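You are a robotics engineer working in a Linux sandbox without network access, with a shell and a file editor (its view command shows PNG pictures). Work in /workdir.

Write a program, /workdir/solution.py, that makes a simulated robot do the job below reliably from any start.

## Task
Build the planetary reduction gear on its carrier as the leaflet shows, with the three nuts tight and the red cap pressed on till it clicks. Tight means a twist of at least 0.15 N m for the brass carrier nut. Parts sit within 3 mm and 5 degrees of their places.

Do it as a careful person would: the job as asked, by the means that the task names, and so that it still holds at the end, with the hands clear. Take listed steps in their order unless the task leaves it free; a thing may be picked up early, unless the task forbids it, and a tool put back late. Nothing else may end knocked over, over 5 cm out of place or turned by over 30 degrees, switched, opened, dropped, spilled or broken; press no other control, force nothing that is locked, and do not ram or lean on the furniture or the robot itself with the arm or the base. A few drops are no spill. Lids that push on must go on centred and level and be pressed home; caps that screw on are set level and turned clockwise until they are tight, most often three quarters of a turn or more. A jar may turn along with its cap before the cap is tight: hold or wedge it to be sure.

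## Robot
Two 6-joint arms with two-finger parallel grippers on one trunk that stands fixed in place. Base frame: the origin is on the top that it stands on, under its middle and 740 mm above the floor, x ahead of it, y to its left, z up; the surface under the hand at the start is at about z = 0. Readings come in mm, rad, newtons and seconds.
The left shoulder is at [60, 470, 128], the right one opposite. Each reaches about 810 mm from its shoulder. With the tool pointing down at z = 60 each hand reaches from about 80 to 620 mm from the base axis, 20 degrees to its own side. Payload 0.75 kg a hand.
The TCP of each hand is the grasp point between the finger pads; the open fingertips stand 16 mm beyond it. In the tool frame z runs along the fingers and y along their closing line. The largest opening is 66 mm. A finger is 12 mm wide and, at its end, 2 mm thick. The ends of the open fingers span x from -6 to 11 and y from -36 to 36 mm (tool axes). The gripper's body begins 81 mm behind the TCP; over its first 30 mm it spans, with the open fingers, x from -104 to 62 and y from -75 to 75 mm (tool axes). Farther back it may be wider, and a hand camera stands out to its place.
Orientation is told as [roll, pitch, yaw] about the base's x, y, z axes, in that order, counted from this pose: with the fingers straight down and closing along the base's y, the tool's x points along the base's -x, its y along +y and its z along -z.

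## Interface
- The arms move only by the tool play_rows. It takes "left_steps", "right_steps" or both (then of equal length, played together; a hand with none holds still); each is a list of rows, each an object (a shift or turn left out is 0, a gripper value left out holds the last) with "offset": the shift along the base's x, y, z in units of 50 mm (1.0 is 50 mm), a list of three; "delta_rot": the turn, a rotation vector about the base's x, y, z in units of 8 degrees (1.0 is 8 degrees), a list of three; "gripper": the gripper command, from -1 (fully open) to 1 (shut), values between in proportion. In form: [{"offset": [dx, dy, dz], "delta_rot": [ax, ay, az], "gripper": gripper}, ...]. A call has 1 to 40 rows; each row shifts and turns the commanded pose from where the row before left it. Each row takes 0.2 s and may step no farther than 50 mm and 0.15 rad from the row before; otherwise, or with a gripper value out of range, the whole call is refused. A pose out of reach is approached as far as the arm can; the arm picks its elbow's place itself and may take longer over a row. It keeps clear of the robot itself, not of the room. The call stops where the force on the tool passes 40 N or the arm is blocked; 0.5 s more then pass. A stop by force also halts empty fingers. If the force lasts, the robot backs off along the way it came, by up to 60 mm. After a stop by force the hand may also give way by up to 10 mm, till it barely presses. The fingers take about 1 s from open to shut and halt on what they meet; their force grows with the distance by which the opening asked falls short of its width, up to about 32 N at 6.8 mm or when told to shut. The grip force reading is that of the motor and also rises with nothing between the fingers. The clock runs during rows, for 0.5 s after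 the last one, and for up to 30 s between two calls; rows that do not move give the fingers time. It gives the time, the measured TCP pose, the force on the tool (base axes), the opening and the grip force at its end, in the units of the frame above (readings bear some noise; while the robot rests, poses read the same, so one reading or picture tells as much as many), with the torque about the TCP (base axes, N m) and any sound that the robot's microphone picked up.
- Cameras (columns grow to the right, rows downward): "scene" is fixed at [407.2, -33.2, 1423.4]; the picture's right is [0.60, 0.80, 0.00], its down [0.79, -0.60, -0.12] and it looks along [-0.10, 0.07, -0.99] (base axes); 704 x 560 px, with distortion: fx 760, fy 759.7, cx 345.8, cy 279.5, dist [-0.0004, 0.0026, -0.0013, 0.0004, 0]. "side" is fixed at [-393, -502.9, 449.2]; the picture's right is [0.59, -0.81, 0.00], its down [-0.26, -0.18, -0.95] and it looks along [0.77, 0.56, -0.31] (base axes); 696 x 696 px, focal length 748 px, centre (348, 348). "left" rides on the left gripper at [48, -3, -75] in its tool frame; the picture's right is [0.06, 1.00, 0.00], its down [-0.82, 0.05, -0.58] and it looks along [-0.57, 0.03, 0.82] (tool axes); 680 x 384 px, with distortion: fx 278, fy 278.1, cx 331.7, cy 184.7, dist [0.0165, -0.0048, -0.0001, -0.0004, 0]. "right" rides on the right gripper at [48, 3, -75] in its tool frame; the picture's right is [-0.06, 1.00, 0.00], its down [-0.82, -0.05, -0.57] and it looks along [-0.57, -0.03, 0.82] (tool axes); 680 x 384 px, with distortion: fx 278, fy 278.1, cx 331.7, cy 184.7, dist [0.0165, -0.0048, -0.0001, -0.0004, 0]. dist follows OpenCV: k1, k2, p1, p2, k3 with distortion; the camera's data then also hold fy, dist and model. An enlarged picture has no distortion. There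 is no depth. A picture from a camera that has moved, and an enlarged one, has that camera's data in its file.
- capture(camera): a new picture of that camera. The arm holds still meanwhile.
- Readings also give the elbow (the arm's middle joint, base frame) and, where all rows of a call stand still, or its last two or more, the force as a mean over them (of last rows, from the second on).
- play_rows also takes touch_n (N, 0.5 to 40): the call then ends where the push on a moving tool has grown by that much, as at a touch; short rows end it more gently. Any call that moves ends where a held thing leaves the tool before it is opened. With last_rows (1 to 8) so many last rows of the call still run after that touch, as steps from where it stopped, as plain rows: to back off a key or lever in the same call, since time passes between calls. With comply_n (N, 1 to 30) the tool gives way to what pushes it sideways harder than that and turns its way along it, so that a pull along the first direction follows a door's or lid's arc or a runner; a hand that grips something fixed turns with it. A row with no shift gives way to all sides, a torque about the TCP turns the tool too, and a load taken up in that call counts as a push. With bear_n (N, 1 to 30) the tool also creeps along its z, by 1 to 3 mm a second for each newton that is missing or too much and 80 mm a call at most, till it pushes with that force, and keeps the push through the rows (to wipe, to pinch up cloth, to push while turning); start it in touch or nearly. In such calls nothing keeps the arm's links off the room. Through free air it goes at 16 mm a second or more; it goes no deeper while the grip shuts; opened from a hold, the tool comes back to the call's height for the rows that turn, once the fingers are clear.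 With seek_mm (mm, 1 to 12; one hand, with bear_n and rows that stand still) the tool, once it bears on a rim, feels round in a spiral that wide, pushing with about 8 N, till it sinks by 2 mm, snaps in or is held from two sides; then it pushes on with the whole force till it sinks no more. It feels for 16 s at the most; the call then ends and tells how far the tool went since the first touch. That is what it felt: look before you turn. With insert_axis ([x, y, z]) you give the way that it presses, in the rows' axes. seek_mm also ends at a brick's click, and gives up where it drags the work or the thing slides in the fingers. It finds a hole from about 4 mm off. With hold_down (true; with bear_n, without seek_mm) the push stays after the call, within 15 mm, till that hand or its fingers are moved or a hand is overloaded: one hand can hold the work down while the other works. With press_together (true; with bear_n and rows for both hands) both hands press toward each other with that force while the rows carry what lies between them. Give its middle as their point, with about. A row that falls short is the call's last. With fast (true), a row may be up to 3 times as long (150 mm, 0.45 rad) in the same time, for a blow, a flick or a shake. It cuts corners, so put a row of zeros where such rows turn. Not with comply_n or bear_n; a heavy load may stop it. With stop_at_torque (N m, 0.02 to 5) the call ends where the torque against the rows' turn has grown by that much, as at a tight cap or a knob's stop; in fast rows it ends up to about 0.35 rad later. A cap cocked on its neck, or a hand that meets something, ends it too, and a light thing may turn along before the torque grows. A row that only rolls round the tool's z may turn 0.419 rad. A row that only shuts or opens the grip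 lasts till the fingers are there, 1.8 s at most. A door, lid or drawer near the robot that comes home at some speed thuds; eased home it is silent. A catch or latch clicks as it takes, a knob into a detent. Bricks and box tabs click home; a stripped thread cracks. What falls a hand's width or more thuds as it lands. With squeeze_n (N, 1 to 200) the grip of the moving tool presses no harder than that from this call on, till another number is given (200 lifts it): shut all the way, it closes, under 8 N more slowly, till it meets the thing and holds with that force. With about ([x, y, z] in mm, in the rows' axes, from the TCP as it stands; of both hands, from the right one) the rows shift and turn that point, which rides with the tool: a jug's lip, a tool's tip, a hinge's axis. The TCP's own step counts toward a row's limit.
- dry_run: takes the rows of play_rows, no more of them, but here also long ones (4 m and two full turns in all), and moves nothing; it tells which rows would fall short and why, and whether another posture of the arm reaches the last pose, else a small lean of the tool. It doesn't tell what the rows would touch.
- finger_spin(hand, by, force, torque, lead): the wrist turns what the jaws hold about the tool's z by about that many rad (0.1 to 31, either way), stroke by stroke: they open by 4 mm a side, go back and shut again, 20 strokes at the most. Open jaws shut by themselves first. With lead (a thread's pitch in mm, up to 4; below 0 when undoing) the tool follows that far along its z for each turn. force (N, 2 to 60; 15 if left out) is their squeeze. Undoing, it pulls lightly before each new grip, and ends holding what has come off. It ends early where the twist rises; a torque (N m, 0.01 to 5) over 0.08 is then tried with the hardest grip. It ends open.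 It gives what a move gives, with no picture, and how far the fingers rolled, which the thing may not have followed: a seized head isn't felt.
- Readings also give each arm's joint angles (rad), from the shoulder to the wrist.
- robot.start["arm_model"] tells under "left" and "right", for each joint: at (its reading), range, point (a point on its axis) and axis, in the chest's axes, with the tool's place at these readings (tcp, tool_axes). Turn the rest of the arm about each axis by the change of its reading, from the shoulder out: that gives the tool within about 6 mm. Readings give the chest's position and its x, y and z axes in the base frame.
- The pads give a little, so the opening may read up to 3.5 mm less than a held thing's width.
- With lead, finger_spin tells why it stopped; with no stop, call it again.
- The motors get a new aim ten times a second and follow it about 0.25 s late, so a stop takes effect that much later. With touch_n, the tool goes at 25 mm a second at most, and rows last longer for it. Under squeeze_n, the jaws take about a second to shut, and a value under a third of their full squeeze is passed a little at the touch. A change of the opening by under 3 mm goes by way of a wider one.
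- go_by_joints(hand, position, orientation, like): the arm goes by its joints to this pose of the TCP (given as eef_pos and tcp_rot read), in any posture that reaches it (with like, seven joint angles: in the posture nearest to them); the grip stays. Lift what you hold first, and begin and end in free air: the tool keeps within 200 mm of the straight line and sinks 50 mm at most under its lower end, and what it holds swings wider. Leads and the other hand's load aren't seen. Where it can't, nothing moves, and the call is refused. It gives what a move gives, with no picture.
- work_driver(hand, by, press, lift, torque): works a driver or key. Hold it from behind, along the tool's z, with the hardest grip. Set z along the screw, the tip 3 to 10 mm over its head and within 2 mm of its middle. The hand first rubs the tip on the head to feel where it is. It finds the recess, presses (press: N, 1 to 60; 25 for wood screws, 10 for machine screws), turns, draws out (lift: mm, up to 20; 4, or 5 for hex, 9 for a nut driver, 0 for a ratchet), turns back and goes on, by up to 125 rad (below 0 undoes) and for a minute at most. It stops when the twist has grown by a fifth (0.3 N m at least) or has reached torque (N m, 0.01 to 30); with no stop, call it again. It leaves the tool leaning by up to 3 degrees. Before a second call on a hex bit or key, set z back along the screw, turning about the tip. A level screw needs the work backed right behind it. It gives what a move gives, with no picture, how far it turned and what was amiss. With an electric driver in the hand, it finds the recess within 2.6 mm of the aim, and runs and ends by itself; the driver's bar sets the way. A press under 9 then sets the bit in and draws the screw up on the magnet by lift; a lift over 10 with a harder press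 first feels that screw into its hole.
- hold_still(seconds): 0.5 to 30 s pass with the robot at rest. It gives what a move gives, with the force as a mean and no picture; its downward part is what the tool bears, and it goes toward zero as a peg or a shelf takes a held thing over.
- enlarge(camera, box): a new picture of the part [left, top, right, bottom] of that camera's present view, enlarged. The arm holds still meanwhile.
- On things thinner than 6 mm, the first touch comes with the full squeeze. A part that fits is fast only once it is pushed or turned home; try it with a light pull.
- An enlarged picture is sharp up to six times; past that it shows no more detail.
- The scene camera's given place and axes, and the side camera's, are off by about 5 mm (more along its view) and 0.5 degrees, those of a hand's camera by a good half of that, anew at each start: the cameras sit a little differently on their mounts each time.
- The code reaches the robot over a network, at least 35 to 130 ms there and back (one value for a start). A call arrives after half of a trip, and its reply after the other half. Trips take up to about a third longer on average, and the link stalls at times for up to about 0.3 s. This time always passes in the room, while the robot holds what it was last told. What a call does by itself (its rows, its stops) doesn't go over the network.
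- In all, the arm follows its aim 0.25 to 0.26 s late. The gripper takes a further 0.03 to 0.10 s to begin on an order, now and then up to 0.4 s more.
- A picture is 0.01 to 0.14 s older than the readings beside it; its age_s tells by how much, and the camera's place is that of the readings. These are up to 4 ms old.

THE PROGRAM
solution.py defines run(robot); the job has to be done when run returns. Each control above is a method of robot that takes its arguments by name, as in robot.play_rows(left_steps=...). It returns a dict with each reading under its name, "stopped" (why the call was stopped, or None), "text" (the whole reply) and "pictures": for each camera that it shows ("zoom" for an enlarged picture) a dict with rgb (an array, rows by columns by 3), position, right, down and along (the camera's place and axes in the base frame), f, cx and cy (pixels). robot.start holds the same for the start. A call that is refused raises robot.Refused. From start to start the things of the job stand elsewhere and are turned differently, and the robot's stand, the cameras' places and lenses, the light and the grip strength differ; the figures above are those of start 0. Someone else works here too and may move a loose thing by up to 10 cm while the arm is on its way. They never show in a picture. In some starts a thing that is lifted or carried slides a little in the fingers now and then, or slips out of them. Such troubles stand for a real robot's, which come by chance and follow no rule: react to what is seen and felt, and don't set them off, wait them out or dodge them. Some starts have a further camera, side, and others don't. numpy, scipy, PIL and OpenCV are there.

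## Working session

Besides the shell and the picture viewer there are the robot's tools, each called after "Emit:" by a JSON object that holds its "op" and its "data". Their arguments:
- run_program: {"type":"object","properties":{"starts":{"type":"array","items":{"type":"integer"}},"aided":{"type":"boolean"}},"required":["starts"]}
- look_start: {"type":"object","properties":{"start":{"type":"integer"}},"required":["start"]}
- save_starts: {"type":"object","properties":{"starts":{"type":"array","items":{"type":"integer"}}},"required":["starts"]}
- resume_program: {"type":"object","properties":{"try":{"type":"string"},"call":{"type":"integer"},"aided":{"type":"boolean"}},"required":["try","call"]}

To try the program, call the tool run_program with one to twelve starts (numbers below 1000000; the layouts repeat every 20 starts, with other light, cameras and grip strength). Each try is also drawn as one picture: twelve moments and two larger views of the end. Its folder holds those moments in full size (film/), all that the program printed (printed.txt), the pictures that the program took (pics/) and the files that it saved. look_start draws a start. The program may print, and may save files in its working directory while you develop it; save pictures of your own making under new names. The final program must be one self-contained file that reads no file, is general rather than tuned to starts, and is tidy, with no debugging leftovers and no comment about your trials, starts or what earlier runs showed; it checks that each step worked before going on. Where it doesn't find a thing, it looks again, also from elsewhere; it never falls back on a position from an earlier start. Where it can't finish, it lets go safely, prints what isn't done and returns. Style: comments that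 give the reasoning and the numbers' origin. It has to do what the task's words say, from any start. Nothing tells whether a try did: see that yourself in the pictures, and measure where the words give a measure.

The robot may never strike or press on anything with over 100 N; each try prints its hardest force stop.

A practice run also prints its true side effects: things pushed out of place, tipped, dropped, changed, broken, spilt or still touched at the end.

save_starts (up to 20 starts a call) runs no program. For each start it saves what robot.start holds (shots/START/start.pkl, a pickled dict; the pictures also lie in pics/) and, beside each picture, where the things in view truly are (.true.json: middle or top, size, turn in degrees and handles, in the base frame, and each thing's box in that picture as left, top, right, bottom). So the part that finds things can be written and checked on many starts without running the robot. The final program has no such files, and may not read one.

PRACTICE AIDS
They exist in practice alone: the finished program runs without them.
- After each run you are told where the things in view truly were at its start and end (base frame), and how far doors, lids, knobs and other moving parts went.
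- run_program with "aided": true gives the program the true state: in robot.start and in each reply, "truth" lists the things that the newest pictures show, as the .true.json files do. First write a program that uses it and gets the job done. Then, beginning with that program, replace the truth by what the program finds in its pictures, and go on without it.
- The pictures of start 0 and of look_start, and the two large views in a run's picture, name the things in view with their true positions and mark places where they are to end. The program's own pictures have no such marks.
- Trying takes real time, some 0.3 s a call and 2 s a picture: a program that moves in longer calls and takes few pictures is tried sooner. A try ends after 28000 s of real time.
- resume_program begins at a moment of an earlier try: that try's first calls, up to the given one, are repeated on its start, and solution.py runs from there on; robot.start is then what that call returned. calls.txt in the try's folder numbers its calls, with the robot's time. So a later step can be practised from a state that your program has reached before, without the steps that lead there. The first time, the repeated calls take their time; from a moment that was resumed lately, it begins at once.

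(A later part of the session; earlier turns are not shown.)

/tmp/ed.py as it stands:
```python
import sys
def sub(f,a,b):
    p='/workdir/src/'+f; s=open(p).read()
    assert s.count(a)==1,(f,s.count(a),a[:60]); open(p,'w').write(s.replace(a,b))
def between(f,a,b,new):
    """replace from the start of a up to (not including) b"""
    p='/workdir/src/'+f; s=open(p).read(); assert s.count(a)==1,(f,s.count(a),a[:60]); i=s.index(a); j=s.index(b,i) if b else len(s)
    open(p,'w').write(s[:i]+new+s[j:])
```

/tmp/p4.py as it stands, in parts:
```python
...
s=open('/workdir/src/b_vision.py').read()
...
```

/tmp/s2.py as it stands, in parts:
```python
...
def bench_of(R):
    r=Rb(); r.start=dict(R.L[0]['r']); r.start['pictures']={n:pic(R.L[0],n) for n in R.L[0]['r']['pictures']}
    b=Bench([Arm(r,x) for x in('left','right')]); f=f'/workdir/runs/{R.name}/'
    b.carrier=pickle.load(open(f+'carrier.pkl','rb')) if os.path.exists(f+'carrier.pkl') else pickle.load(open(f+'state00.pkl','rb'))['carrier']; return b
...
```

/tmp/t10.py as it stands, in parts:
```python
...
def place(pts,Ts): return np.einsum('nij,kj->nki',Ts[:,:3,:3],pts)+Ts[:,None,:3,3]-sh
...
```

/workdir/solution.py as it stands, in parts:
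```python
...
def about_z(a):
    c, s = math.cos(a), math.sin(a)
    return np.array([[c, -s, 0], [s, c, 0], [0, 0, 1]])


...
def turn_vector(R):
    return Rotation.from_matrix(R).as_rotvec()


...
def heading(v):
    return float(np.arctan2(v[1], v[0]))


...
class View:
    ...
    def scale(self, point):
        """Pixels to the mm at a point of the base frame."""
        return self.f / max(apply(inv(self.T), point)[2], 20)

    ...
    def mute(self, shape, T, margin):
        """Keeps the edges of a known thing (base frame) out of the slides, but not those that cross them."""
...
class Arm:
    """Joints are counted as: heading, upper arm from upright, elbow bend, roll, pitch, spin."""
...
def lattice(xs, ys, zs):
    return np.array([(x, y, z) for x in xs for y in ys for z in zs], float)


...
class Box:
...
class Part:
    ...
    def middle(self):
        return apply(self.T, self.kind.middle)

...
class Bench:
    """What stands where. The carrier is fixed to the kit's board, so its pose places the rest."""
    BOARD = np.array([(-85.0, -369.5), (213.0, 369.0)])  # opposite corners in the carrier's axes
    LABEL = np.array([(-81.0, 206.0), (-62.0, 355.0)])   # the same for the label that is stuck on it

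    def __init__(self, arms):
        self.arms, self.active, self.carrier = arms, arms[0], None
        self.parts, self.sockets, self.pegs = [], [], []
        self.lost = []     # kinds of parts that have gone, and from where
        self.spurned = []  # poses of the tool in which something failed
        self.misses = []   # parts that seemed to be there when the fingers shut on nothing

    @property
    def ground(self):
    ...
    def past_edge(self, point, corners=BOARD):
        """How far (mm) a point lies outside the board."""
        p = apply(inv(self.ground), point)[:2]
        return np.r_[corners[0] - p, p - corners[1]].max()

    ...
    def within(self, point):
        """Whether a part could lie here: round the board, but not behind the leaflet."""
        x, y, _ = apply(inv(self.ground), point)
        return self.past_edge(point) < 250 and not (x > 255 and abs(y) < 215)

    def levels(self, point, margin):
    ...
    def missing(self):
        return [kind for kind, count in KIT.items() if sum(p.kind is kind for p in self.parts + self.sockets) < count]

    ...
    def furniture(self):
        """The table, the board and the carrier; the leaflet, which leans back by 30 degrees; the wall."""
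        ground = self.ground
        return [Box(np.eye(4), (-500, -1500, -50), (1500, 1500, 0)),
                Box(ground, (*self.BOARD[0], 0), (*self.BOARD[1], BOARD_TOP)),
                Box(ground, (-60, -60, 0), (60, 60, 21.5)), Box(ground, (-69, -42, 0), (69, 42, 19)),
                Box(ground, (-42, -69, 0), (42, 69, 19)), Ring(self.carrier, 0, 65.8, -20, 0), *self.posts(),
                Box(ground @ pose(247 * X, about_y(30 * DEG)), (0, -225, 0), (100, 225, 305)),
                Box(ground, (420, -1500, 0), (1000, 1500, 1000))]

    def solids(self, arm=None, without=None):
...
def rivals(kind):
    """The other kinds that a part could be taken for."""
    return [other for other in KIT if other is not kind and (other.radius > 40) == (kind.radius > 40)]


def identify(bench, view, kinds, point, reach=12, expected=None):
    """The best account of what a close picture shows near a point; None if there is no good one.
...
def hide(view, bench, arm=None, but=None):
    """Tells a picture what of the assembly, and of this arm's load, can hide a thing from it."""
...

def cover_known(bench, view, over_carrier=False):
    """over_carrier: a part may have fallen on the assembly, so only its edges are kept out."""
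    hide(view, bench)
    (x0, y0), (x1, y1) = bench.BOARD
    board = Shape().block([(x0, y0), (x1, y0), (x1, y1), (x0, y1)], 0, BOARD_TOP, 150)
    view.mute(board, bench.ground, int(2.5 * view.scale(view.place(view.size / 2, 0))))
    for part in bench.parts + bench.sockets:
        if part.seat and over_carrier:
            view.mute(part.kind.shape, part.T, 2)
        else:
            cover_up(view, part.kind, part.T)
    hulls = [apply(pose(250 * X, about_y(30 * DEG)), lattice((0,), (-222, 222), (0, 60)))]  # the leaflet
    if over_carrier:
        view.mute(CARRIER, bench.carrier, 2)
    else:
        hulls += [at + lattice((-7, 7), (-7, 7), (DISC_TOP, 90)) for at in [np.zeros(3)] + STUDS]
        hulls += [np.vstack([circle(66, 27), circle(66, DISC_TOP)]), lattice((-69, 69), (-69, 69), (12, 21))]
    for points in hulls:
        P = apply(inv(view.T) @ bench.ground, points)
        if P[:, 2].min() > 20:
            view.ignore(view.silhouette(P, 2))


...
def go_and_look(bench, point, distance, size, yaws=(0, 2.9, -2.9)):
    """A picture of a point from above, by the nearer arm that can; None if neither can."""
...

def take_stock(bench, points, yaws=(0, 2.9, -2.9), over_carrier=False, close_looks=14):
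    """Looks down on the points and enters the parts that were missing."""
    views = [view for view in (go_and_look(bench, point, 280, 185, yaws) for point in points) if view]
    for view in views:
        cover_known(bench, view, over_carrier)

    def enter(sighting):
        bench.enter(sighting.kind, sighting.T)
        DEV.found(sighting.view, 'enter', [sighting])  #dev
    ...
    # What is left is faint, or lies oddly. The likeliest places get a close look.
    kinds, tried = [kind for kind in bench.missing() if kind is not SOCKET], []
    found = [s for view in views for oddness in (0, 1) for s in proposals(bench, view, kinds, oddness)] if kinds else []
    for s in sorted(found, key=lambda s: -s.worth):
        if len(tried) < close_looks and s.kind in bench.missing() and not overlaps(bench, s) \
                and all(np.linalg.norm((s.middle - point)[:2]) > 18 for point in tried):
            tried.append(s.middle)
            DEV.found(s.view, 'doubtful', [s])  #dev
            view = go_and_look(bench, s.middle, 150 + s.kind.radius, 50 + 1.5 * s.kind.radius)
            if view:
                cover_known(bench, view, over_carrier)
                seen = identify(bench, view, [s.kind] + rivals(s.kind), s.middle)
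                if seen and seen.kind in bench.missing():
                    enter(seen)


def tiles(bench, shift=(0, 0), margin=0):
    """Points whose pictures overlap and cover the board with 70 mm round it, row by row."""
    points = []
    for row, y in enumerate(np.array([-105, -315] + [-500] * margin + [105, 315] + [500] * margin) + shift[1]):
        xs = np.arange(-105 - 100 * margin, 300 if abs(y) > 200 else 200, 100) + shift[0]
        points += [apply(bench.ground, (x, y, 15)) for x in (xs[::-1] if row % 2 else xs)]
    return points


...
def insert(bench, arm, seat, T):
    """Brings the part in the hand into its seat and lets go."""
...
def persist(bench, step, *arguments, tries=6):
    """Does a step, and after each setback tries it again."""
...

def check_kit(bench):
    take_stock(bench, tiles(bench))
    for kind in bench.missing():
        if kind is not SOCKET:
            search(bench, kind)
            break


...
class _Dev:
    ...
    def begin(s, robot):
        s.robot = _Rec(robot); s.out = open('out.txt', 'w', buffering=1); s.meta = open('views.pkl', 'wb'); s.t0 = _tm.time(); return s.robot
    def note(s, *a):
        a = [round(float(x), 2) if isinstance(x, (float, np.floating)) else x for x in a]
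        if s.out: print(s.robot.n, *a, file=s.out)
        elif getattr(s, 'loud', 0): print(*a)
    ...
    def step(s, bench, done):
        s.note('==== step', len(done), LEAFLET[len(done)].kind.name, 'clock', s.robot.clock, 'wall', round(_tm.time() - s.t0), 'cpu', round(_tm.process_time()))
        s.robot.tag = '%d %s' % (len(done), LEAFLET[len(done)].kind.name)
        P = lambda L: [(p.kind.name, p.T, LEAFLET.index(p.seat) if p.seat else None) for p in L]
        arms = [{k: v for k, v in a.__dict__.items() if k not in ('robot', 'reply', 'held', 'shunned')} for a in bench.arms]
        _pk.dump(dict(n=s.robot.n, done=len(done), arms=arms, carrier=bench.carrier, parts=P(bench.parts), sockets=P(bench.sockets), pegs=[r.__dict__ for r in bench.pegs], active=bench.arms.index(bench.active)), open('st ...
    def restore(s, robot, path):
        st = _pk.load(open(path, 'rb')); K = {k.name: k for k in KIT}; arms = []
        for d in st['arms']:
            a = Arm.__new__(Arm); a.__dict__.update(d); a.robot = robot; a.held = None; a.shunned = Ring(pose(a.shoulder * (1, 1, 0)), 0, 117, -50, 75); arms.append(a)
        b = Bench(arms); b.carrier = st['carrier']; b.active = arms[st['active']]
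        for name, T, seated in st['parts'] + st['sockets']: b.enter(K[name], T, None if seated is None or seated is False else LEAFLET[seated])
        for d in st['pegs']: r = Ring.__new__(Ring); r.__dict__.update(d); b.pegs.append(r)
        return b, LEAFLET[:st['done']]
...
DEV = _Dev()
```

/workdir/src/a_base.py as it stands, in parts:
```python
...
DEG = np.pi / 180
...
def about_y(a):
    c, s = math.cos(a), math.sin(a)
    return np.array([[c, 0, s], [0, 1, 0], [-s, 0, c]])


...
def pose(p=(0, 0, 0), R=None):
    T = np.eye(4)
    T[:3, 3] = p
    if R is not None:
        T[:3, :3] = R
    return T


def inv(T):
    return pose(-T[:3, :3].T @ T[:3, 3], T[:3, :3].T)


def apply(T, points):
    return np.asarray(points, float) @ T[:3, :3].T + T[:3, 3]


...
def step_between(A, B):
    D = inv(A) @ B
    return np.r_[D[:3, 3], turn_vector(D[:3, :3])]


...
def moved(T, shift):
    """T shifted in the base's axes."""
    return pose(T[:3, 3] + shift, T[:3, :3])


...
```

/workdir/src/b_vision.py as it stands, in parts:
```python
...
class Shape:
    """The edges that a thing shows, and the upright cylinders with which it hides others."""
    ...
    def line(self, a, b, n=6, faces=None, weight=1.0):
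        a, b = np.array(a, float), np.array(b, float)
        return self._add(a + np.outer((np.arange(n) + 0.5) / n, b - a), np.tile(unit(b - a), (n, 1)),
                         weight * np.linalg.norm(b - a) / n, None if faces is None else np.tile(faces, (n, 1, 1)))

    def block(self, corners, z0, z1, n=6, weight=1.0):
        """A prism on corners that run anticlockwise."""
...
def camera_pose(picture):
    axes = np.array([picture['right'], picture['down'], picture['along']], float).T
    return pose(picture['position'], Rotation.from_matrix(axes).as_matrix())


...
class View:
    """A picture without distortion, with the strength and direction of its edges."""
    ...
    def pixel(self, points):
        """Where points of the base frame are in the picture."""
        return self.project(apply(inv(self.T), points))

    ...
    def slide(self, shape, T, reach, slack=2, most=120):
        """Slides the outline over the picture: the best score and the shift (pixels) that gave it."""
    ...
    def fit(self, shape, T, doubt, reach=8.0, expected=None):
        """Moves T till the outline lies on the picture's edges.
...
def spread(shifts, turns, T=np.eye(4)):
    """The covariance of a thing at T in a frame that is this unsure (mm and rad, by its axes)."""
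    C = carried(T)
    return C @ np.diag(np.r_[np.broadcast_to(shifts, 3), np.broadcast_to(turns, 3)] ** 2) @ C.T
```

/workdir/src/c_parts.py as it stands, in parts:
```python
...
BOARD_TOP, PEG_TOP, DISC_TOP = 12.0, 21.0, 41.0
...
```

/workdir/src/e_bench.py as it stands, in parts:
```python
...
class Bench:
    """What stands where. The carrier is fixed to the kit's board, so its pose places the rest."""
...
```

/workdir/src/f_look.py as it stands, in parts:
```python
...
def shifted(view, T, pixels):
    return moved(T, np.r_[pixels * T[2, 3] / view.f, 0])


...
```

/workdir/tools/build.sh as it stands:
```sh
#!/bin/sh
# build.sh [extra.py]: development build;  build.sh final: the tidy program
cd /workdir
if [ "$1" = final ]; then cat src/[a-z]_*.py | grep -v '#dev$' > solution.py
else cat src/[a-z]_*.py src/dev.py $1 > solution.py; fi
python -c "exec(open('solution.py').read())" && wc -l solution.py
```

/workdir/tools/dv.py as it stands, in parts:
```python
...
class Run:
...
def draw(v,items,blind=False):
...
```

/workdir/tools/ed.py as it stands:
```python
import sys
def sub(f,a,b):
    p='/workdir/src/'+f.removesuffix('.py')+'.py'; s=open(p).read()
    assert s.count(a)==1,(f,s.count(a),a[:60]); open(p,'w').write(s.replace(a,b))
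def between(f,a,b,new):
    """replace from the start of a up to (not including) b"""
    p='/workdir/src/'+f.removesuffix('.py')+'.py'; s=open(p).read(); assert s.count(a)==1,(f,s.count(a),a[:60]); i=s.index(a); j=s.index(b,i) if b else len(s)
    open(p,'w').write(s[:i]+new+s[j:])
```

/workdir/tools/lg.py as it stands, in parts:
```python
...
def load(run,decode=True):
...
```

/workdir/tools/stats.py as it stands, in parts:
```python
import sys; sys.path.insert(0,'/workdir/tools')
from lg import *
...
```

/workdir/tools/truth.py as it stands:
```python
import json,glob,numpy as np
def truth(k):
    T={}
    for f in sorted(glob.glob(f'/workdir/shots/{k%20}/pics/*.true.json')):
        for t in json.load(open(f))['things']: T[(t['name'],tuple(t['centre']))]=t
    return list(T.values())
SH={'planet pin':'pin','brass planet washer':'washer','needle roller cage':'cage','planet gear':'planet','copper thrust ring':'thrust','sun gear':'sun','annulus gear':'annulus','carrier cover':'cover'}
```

View /workdir/view/a.png

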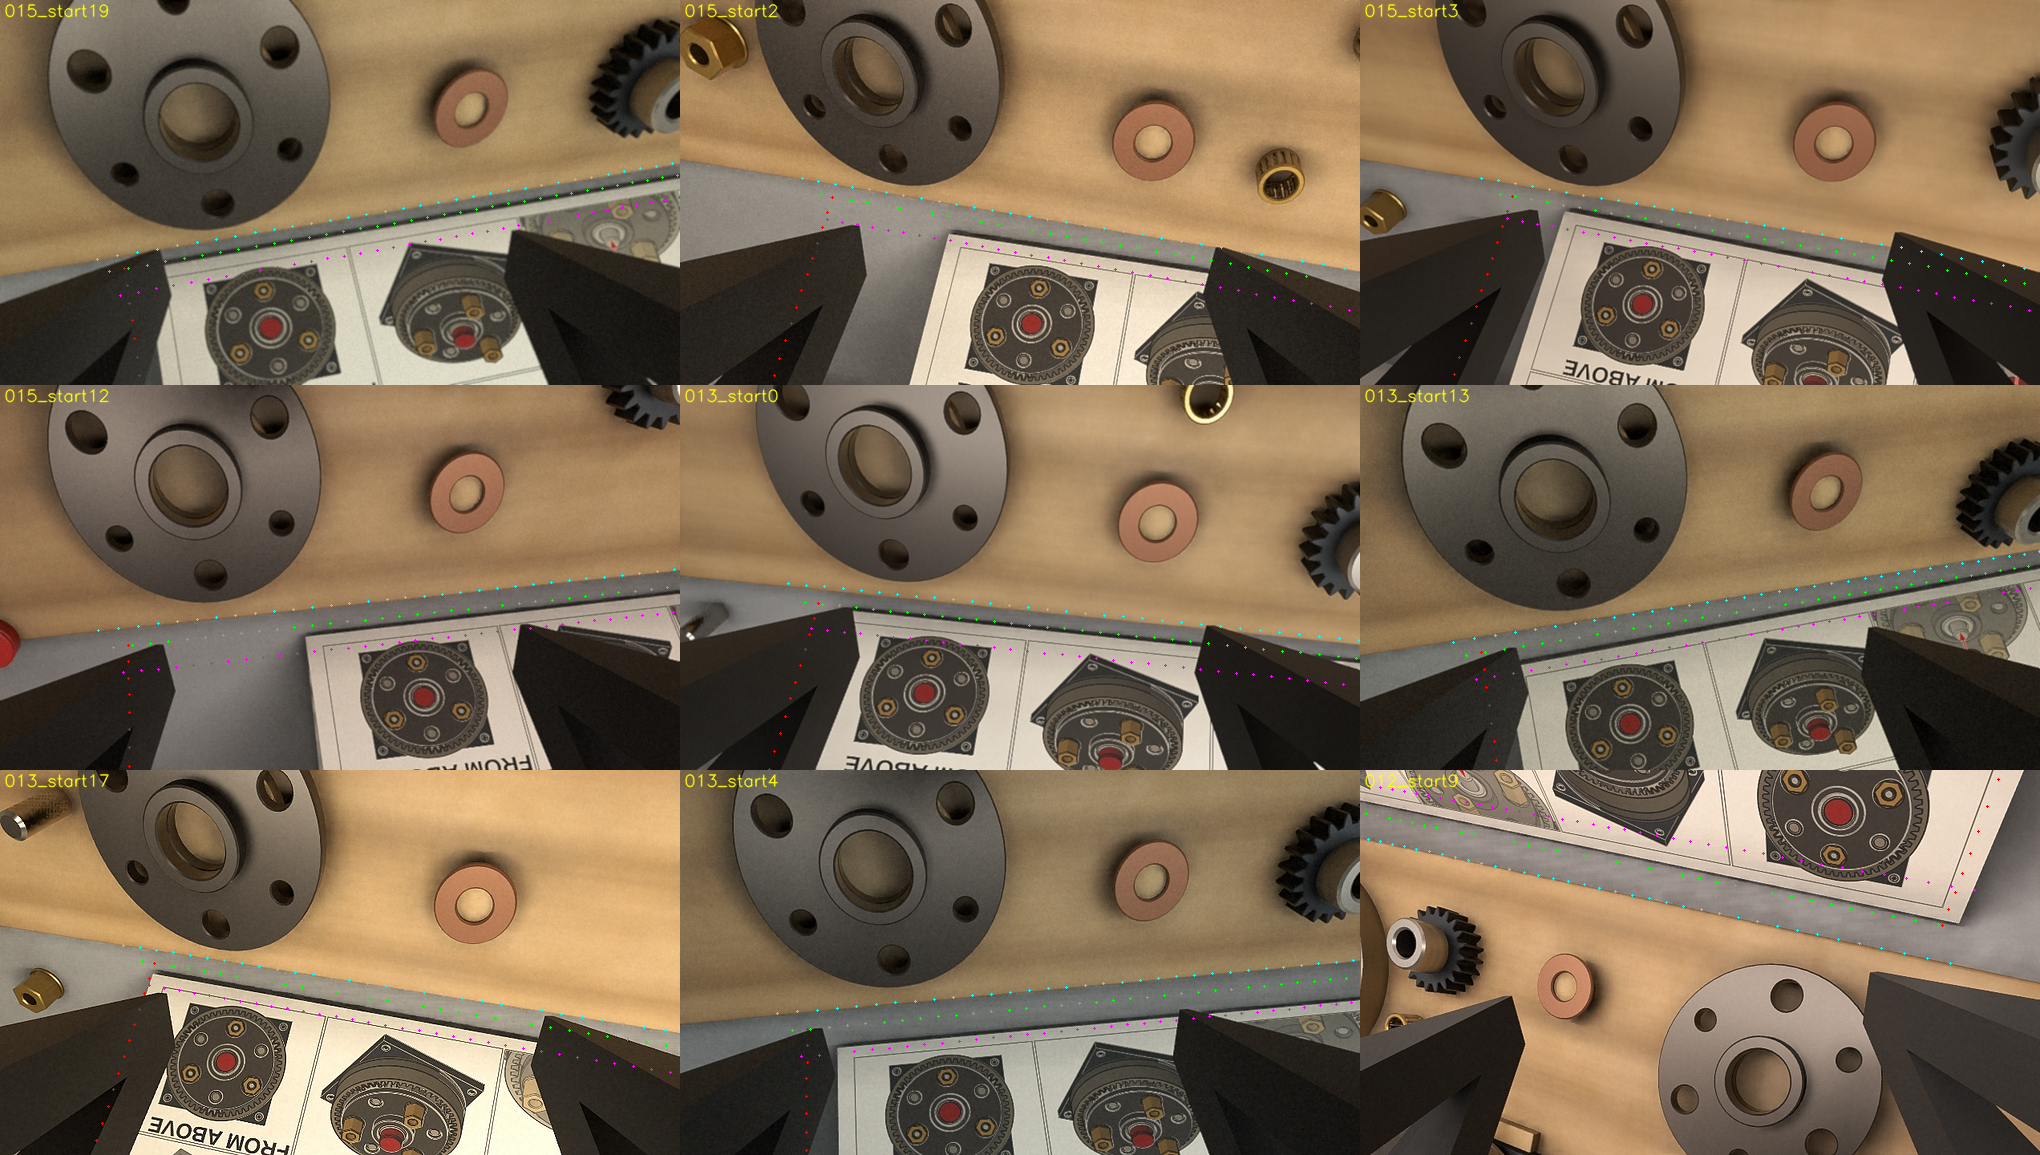

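```bash
cd /workdir; cat > /tmp/s6.py <<'EOF'
exec(open('/tmp/s2.py').read().split("if __name__")[0])
from truth import truth
imgs=[]
for name in ['015_start19','015_start2','015_start12','013_start0','013_start17','012_start9']:
    R=Run(name); b=bench_of(R); v=View(pic(R.L[0],'left')); imgs.append(v.rgb.copy())
cv2.imwrite('/workdir/view/a.png',np.vstack([np.hstack(imgs[i:i+3]) for i in (0,3)])[...,::-1])
import json
for k in range(20):
    T=truth(k); cov=[t for t in T if t['name']=='carrier cover'][0]['centre']; c=np.array(cov[:2])-(143,-165)
    print(k,c,len(T),[(t['name'].split()[-1],*(np.array(t['centre'][:2])-c).astype(int).tolist()) for t in T if (t['centre'][0]-c[0]>200 or abs(t['centre'][1]-c[1])>390)])
EOF
python /tmp/s6.py
```

```text
0 [260. 130.] 16 [('pin', 240, -286)]
1 [310.  80.] 16 [('pin', 169, -394)]
2 [310. 130.] 16 []
3 [310. 130.] 16 [('pin', 254, -239)]
4 [260.  80.] 16 [('pin', 252, -251)]
5 [260. 130.] 16 []
6 [310.  80.] 16 []
7 [260.  80.] 16 [('pin', -58, -396)]
8 [310. 130.] 16 []
9 [310. 130.] 16 []
10 [310. 130.] 16 []
11 [310. 130.] 16 []
12 [260.  80.] 16 []
13 [260.  80.] 16 [('pin', 204, -292)]
14 [310. 130.] 16 [('pin', 237, -261)]
15 [310. 130.] 16 []
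16 [260.  80.] 16 []
17 [310. 130.] 16 [('pin', 203, -320)]
18 [310. 130.] 16 []
19 [310.  80.] 16 [('pin', 237, -242)]
```

View /workdir/view/a.png

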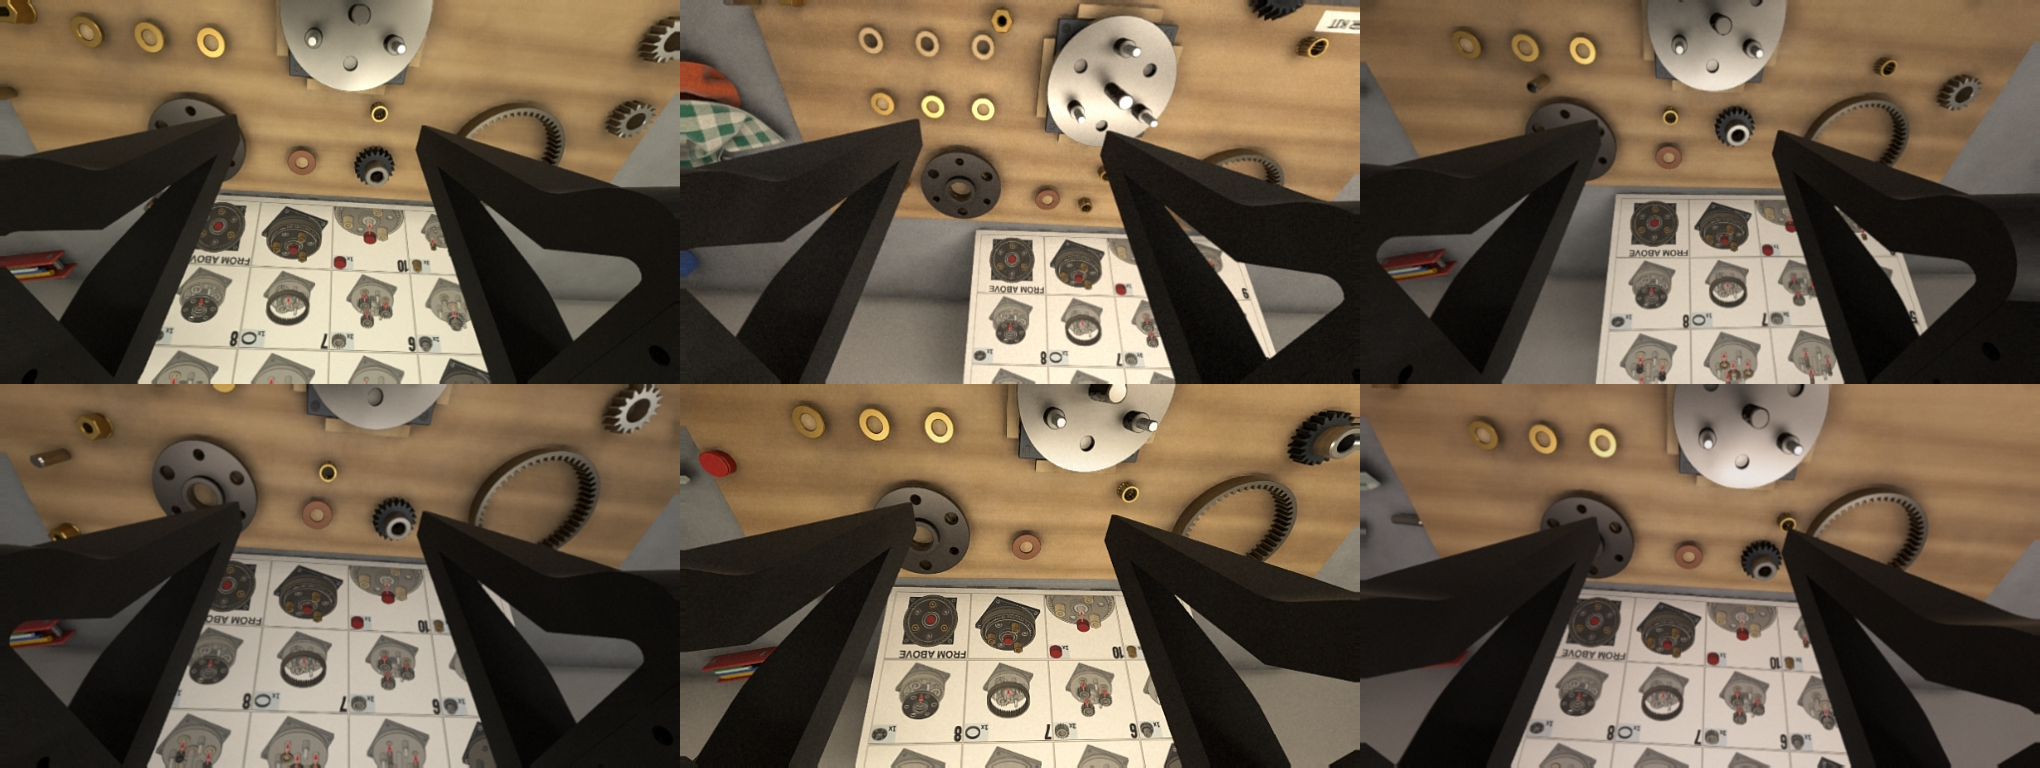

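```bash
cd /workdir; cat > /tmp/s7.py <<'EOF'
exec(open('/tmp/s2.py').read().split("if __name__")[0])
from truth import truth
def sheet(w,h=280):
    up=about_y(30*DEG)@Z*h
    return Shape().line(-w/2*Y,w/2*Y,80).line(-w/2*Y,-w/2*Y+up,50).line(w/2*Y,w/2*Y+up,50)
imgs=[]
(x0,y0),(x1,y1)=Bench.BOARD; board=Shape().block([(x0, y0), (x1, y0), (x1, y1), (x0, y1)], 0, BOARD_TOP, 60)
for k in range(20):
    st=pickle.load(open(f'/workdir/shots/{k}/start.pkl','rb')); p=st['pictures']['scene']; v=View(p,camera_pose(p))
    cov=[t for t in truth(k) if t['name']=='carrier cover'][0]['centre']; g=pose((cov[0]-143,cov[1]+165,0))
    C=inv(v.T)@g; s,sh=v.slide(board,C,16,1); f=v.fit(board,shifted(v,C,sh),spread((3,3,5),(0.003,0.003,0.01)),3); v.T=g@inv(f.T)
    res=[]
    for w in range(340,470,10):
        C=inv(v.T)@g@pose((238,20,0)); s2,sh=v.slide(sheet(w),C,50,1,200)
        T=moved(g@pose((238,20,0)),v.place(v.pixel(apply(g,(238,20,0)))+sh,0)-apply(g,(238,20,0)))
        f2=v.fit(sheet(w),inv(v.T)@T,spread((3,3,0.3),(0.002,0.03,0.01)),3); res.append((f2.score,w,step_between(g,v.T@f2.T)*(1,1,1,57,57,57),v.T@f2.T))
    r=max(res,key=lambda r:r[0]); print(k,'%.2f'%f.score,'%.2f'%r[0],*r[1:3])
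    if k in (0,2,9,12,17,19): imgs.append(draw(v,[(sheet(r[1]),r[3],''),(board,g,'')]))
cv2.imwrite('/workdir/view/a.png',np.vstack([np.hstack(imgs[i:i+3]) for i in (0,3)])[...,::-1])
EOF
python /tmp/s7.py
```

```text
0 0.64 0.85 430 [303.01 -39.53   0.     0.02   0.16   0.04]
1 0.55 0.69 340 [266.91 124.71   0.01   0.04  -1.37   0.08]
2 0.59 0.92 420 [233.67  61.96   0.05   0.01  -1.31   1.34]
3 0.66 0.77 420 [218.36  19.85  -0.1    0.08   2.76  -0.31]
4 0.69 0.92 420 [242.97   2.06   0.08   0.03  -1.53  -0.22]
5 0.61 0.65 420 [232.35   3.83   0.03  -0.02  -1.75  -0.42]
6 0.58 0.68 420 [239.9  -37.11   0.02   0.    -1.66  -0.04]
7 0.67 0.85 430 [228.68   4.22  -0.09  -0.11   3.9    0.07]
8 0.61 0.85 420 [238.87 -12.15   0.1    0.04  -2.61  -1.16]
9 0.76 0.93 420 [235.78 -20.76  -0.02  -0.12   0.14  -0.97]
10 0.59 0.75 420 [231.94  24.48   0.04   0.    -1.52  -0.02]
11 0.52 0.84 420 [238.79   4.45   0.09  -0.03  -2.06   1.38]
12 0.59 0.85 420 [231.87  86.22   0.04   0.05  -1.3    0.52]
13 0.53 0.84 420 [234.33   0.55   0.04  -0.04  -1.2    1.38]
14 0.67 0.78 410 [241.83  -6.14   0.02  -0.13   0.18  -0.78]
15 0.73 0.80 410 [235.31  -7.09   0.06  -0.19   0.74  -1.34]
16 0.52 0.54 420 [241.84 -11.78   0.07  -0.08  -3.41   0.55]
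17 0.58 0.63 430 [250.88 -12.13  -0.09  -0.01   2.29  -0.72]
18 0.52 0.79 420 [245.39 -16.76   0.06   0.01  -2.38   0.56]
19 0.67 0.76 420 [218.04  -0.73  -0.04  -0.04   0.54  -0.01]
```

View /workdir/view/a.png

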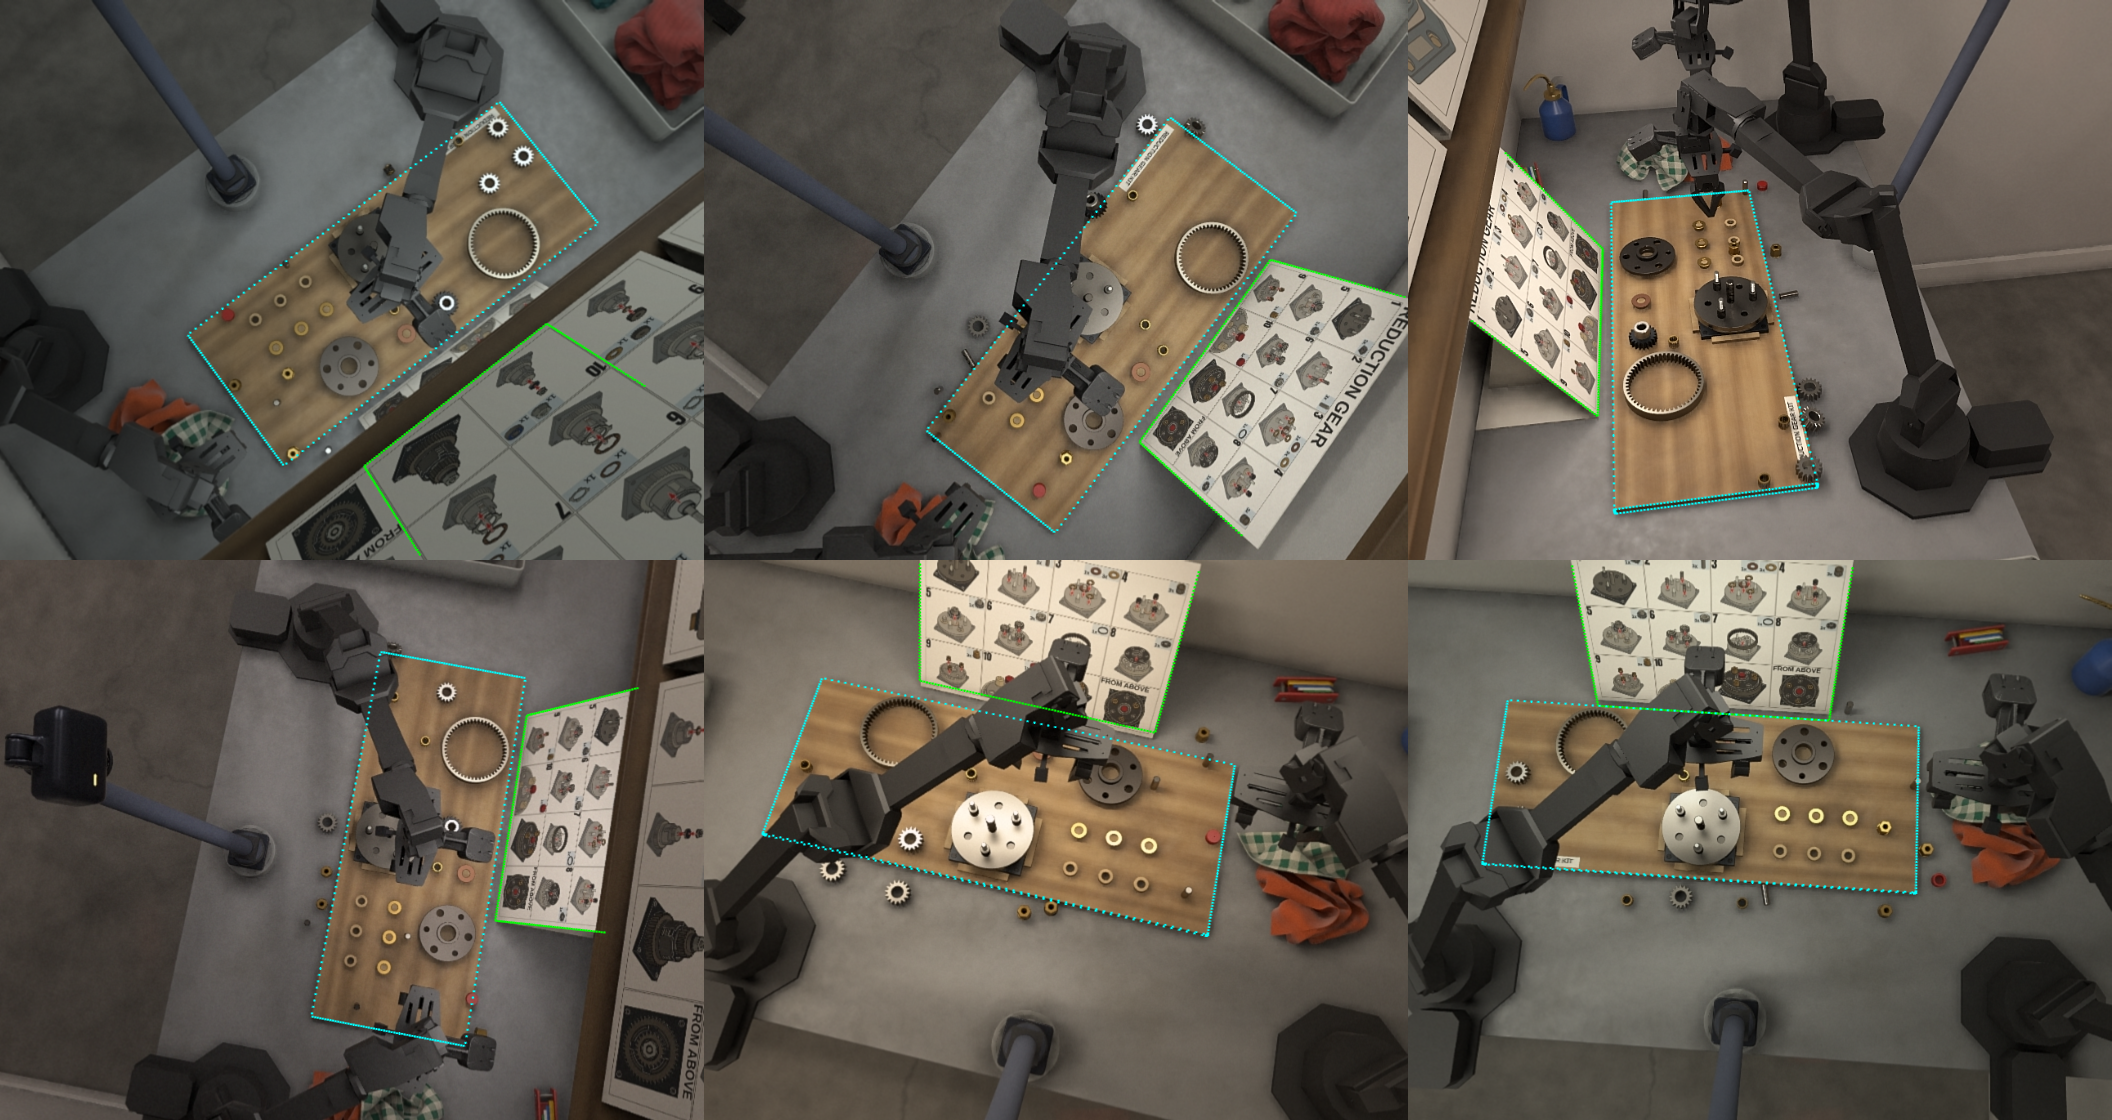

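```bash
cd /workdir; python - <<'EOF'
import sys; sys.path.insert(0,'/workdir/tools')
from ed import *
sub('e_bench', '''        self.parts, self.sockets, self.pegs = [], [], []
''', '''        self.parts, self.sockets, self.pegs = [], [], []
        # The middle of the leaflet's foot in the carrier's axes, and its width: till it is found, all the room behind the board.
        self.leaflet, self.leaflet_width = pose((self.BOARD[1, 0] + 12) * X), 640
''')
sub('e_bench', '''        x, y, _ = apply(inv(self.ground), point)
        return self.past_edge(point) < 250 and not (x > 255 and abs(y) < 215)
''', '''        x, y, _ = apply(inv(self.ground @ self.leaflet), point)
        return self.past_edge(point) < 200 and not (x > 10 and abs(y) < self.leaflet_width / 2 - 10)
''')
sub('e_bench', '''        """The table, the board and the carrier; the leaflet, which leans back by 30 degrees; the wall."""
        ground = self.ground
''', '''        """The table, the board and the carrier; the leaflet; the wall; the table's ends, where other things stand."""
        ground, half, end = self.ground, self.leaflet_width / 2 + 2, self.BOARD[1, 1] + 165
''')
sub('e_bench', '''                Box(ground @ pose(247 * X, about_y(30 * DEG)), (0, -225, 0), (100, 225, 305)),
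                Box(ground, (420, -1500, 0), (1000, 1500, 1000))]
''', '''                Box(ground @ self.leaflet @ self.LEAN, (0, -half, 0), (100, half, 305)), Box(ground, (420, -1500, 0), (1000, 1500, 1000)),
                Box(ground, (-300, end, 0), (420, 1500, 140)), Box(ground, (-300, -1500, 0), (420, -end, 140))]
''')
sub('e_bench', '''   # the same for the label that is stuck on it
''', '''   # the same for the label that is stuck on it
    LEAN = pose(R=about_y(29 * DEG))                     # of the leaflet on its prop
''')
sub('g_find', '''    hulls = [apply(pose(250 * X, about_y(30 * DEG)), lattice((0,), (-222, 222), (0, 60)))]  # the leaflet
''', '''    hulls = [apply(bench.leaflet @ bench.LEAN, lattice((0,), np.array([-0.5, 0.5]) * bench.leaflet_width, (0, 90)))]
''')
sub('g_find', '''    hide(view, bench)
    (x0, y0), (x1, y1) = bench.BOARD
    board = Shape().block([(x0, y0), (x1, y0), (x1, y1), (x0, y1)], 0, BOARD_TOP, 150)
    view.mute(board, bench.ground, int(2.5 * view.scale(view.place(view.size / 2, 0))))
''', '''    hide(view, bench)
    mute_board(bench, view)
''')
sub('g_find', '''def cover_known(''', '''def mute_board(bench, view):
    (x0, y0), (x1, y1) = bench.BOARD
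    board = Shape().block([(x0, y0), (x1, y0), (x1, y1), (x0, y1)], 0, BOARD_TOP, 150)
    view.mute(board, bench.ground, int(2.5 * view.scale(view.place(view.size / 2, 0))))


def cover_known(''')
sub('g_find', '''def take_stock(''', '''def find_leaflet(bench):
    """By its foot and its sides; it is an A3 sheet."""
    right, left = -210 * Y, 210 * Y
    up = apply(bench.LEAN, 200 * Z)
    sheet = Shape().line(right, left, 60).line(right, right + up, 40).line(left, left + up, 40)
    for distance in (360, 300):
        view = go_and_look(bench, apply(bench.ground @ bench.leaflet, up / 3), distance, 600, (0,))
        if view:
            mute_board(bench, view)
            fits = []
            for y in range(-120, 121, 10):
                T = inv(view.T) @ bench.ground @ bench.leaflet @ pose((12, y, 0))
                _, shift = view.slide(sheet, T, 12 * view.f / T[2, 3], 1)
                T = view.T @ T
                T = inv(view.T) @ pose(view.place(view.pixel(T[:3, 3]) + shift, 0), T[:3, :3])
                fits.append(view.fit(sheet, T, spread((2, 2, 0.3), (0.002, 0.02, 0.02)), 3))
            fit = max(fits, key=lambda fit: fit.score)
            T = inv(bench.ground) @ view.T @ fit.T
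            DEV.note('leaflet', 'v%d' % view.n, fit.score, fit.share, T[:3, 3], turn_vector(T[:3, :3]) / DEG, np.array([f.score for f in fits]))  #dev
            if fit.score > 0.5:
                bench.leaflet, bench.leaflet_width = pose(T[:3, 3] * (1, 1, 0), about_z(heading(T[:, 0]))), 420
                return


def take_stock(''')
sub('g_find', '''            view = go_and_look(bench, s.middle, 150 + s.kind.radius, 50 + 1.5 * s.kind.radius)
            if view:
                cover_known(bench, view, over_carrier)
                seen = identify(bench, view, [s.kind] + rivals(s.kind), s.middle)
''', '''            distance = 150 + s.kind.radius if bench.past_edge(s.middle) < 80 else 280  # farther out, unknown things stand
            view = go_and_look(bench, s.middle, distance, 50 + 1.5 * s.kind.radius)
            if view:
                cover_known(bench, view, over_carrier)
                seen = identify(bench, view, [s.kind] + rivals(s.kind), s.middle, expected=s.T if s.T[2, 2] > 0.99 else None)
''')
sub('g_find', '[-105, -315] + [-500] * margin + [105, 315] + [500] * margin', '[-105, -315] + [-460] * margin + [105, 315] + [460] * margin')
sub('j_job', '''def check_kit(bench):
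''', '''def check_kit(bench):
    find_leaflet(bench)
''')
sub('dev', "carrier=bench.carrier, parts", "carrier=bench.carrier, leaflet=(bench.leaflet, bench.leaflet_width), parts")
sub('dev', "b.carrier = st['carrier'];", "b.carrier = st['carrier']; b.leaflet, b.leaflet_width = st.get('leaflet', (b.leaflet, b.leaflet_width));")
EOF
cat > /tmp/x_survey.py <<'EOF'


def run(robot):
    robot = DEV.begin(robot)
    bench = Bench([Arm(robot, side) for side in ('left', 'right')])
    persist(bench, get_bearings, tries=2)
    robot.tag = 'survey'
    find_leaflet(bench)
    take_stock(bench, tiles(bench))
    DEV.step(bench, [])
    print('missing', [k.name for k in bench.missing()], 'odd', [(p.kind.name, p.middle.round().tolist(), int(math.acos(np.clip(p.T[2, 2], -1, 1)) / DEG)) for p in bench.parts if p.T[2, 2] < 0.98])
    DEV.end()
EOF
tools/build.sh /tmp/x_survey.py; python -c "import ast;ast.parse(open('solution.py').read())"
```

```text
2393 solution.py
```

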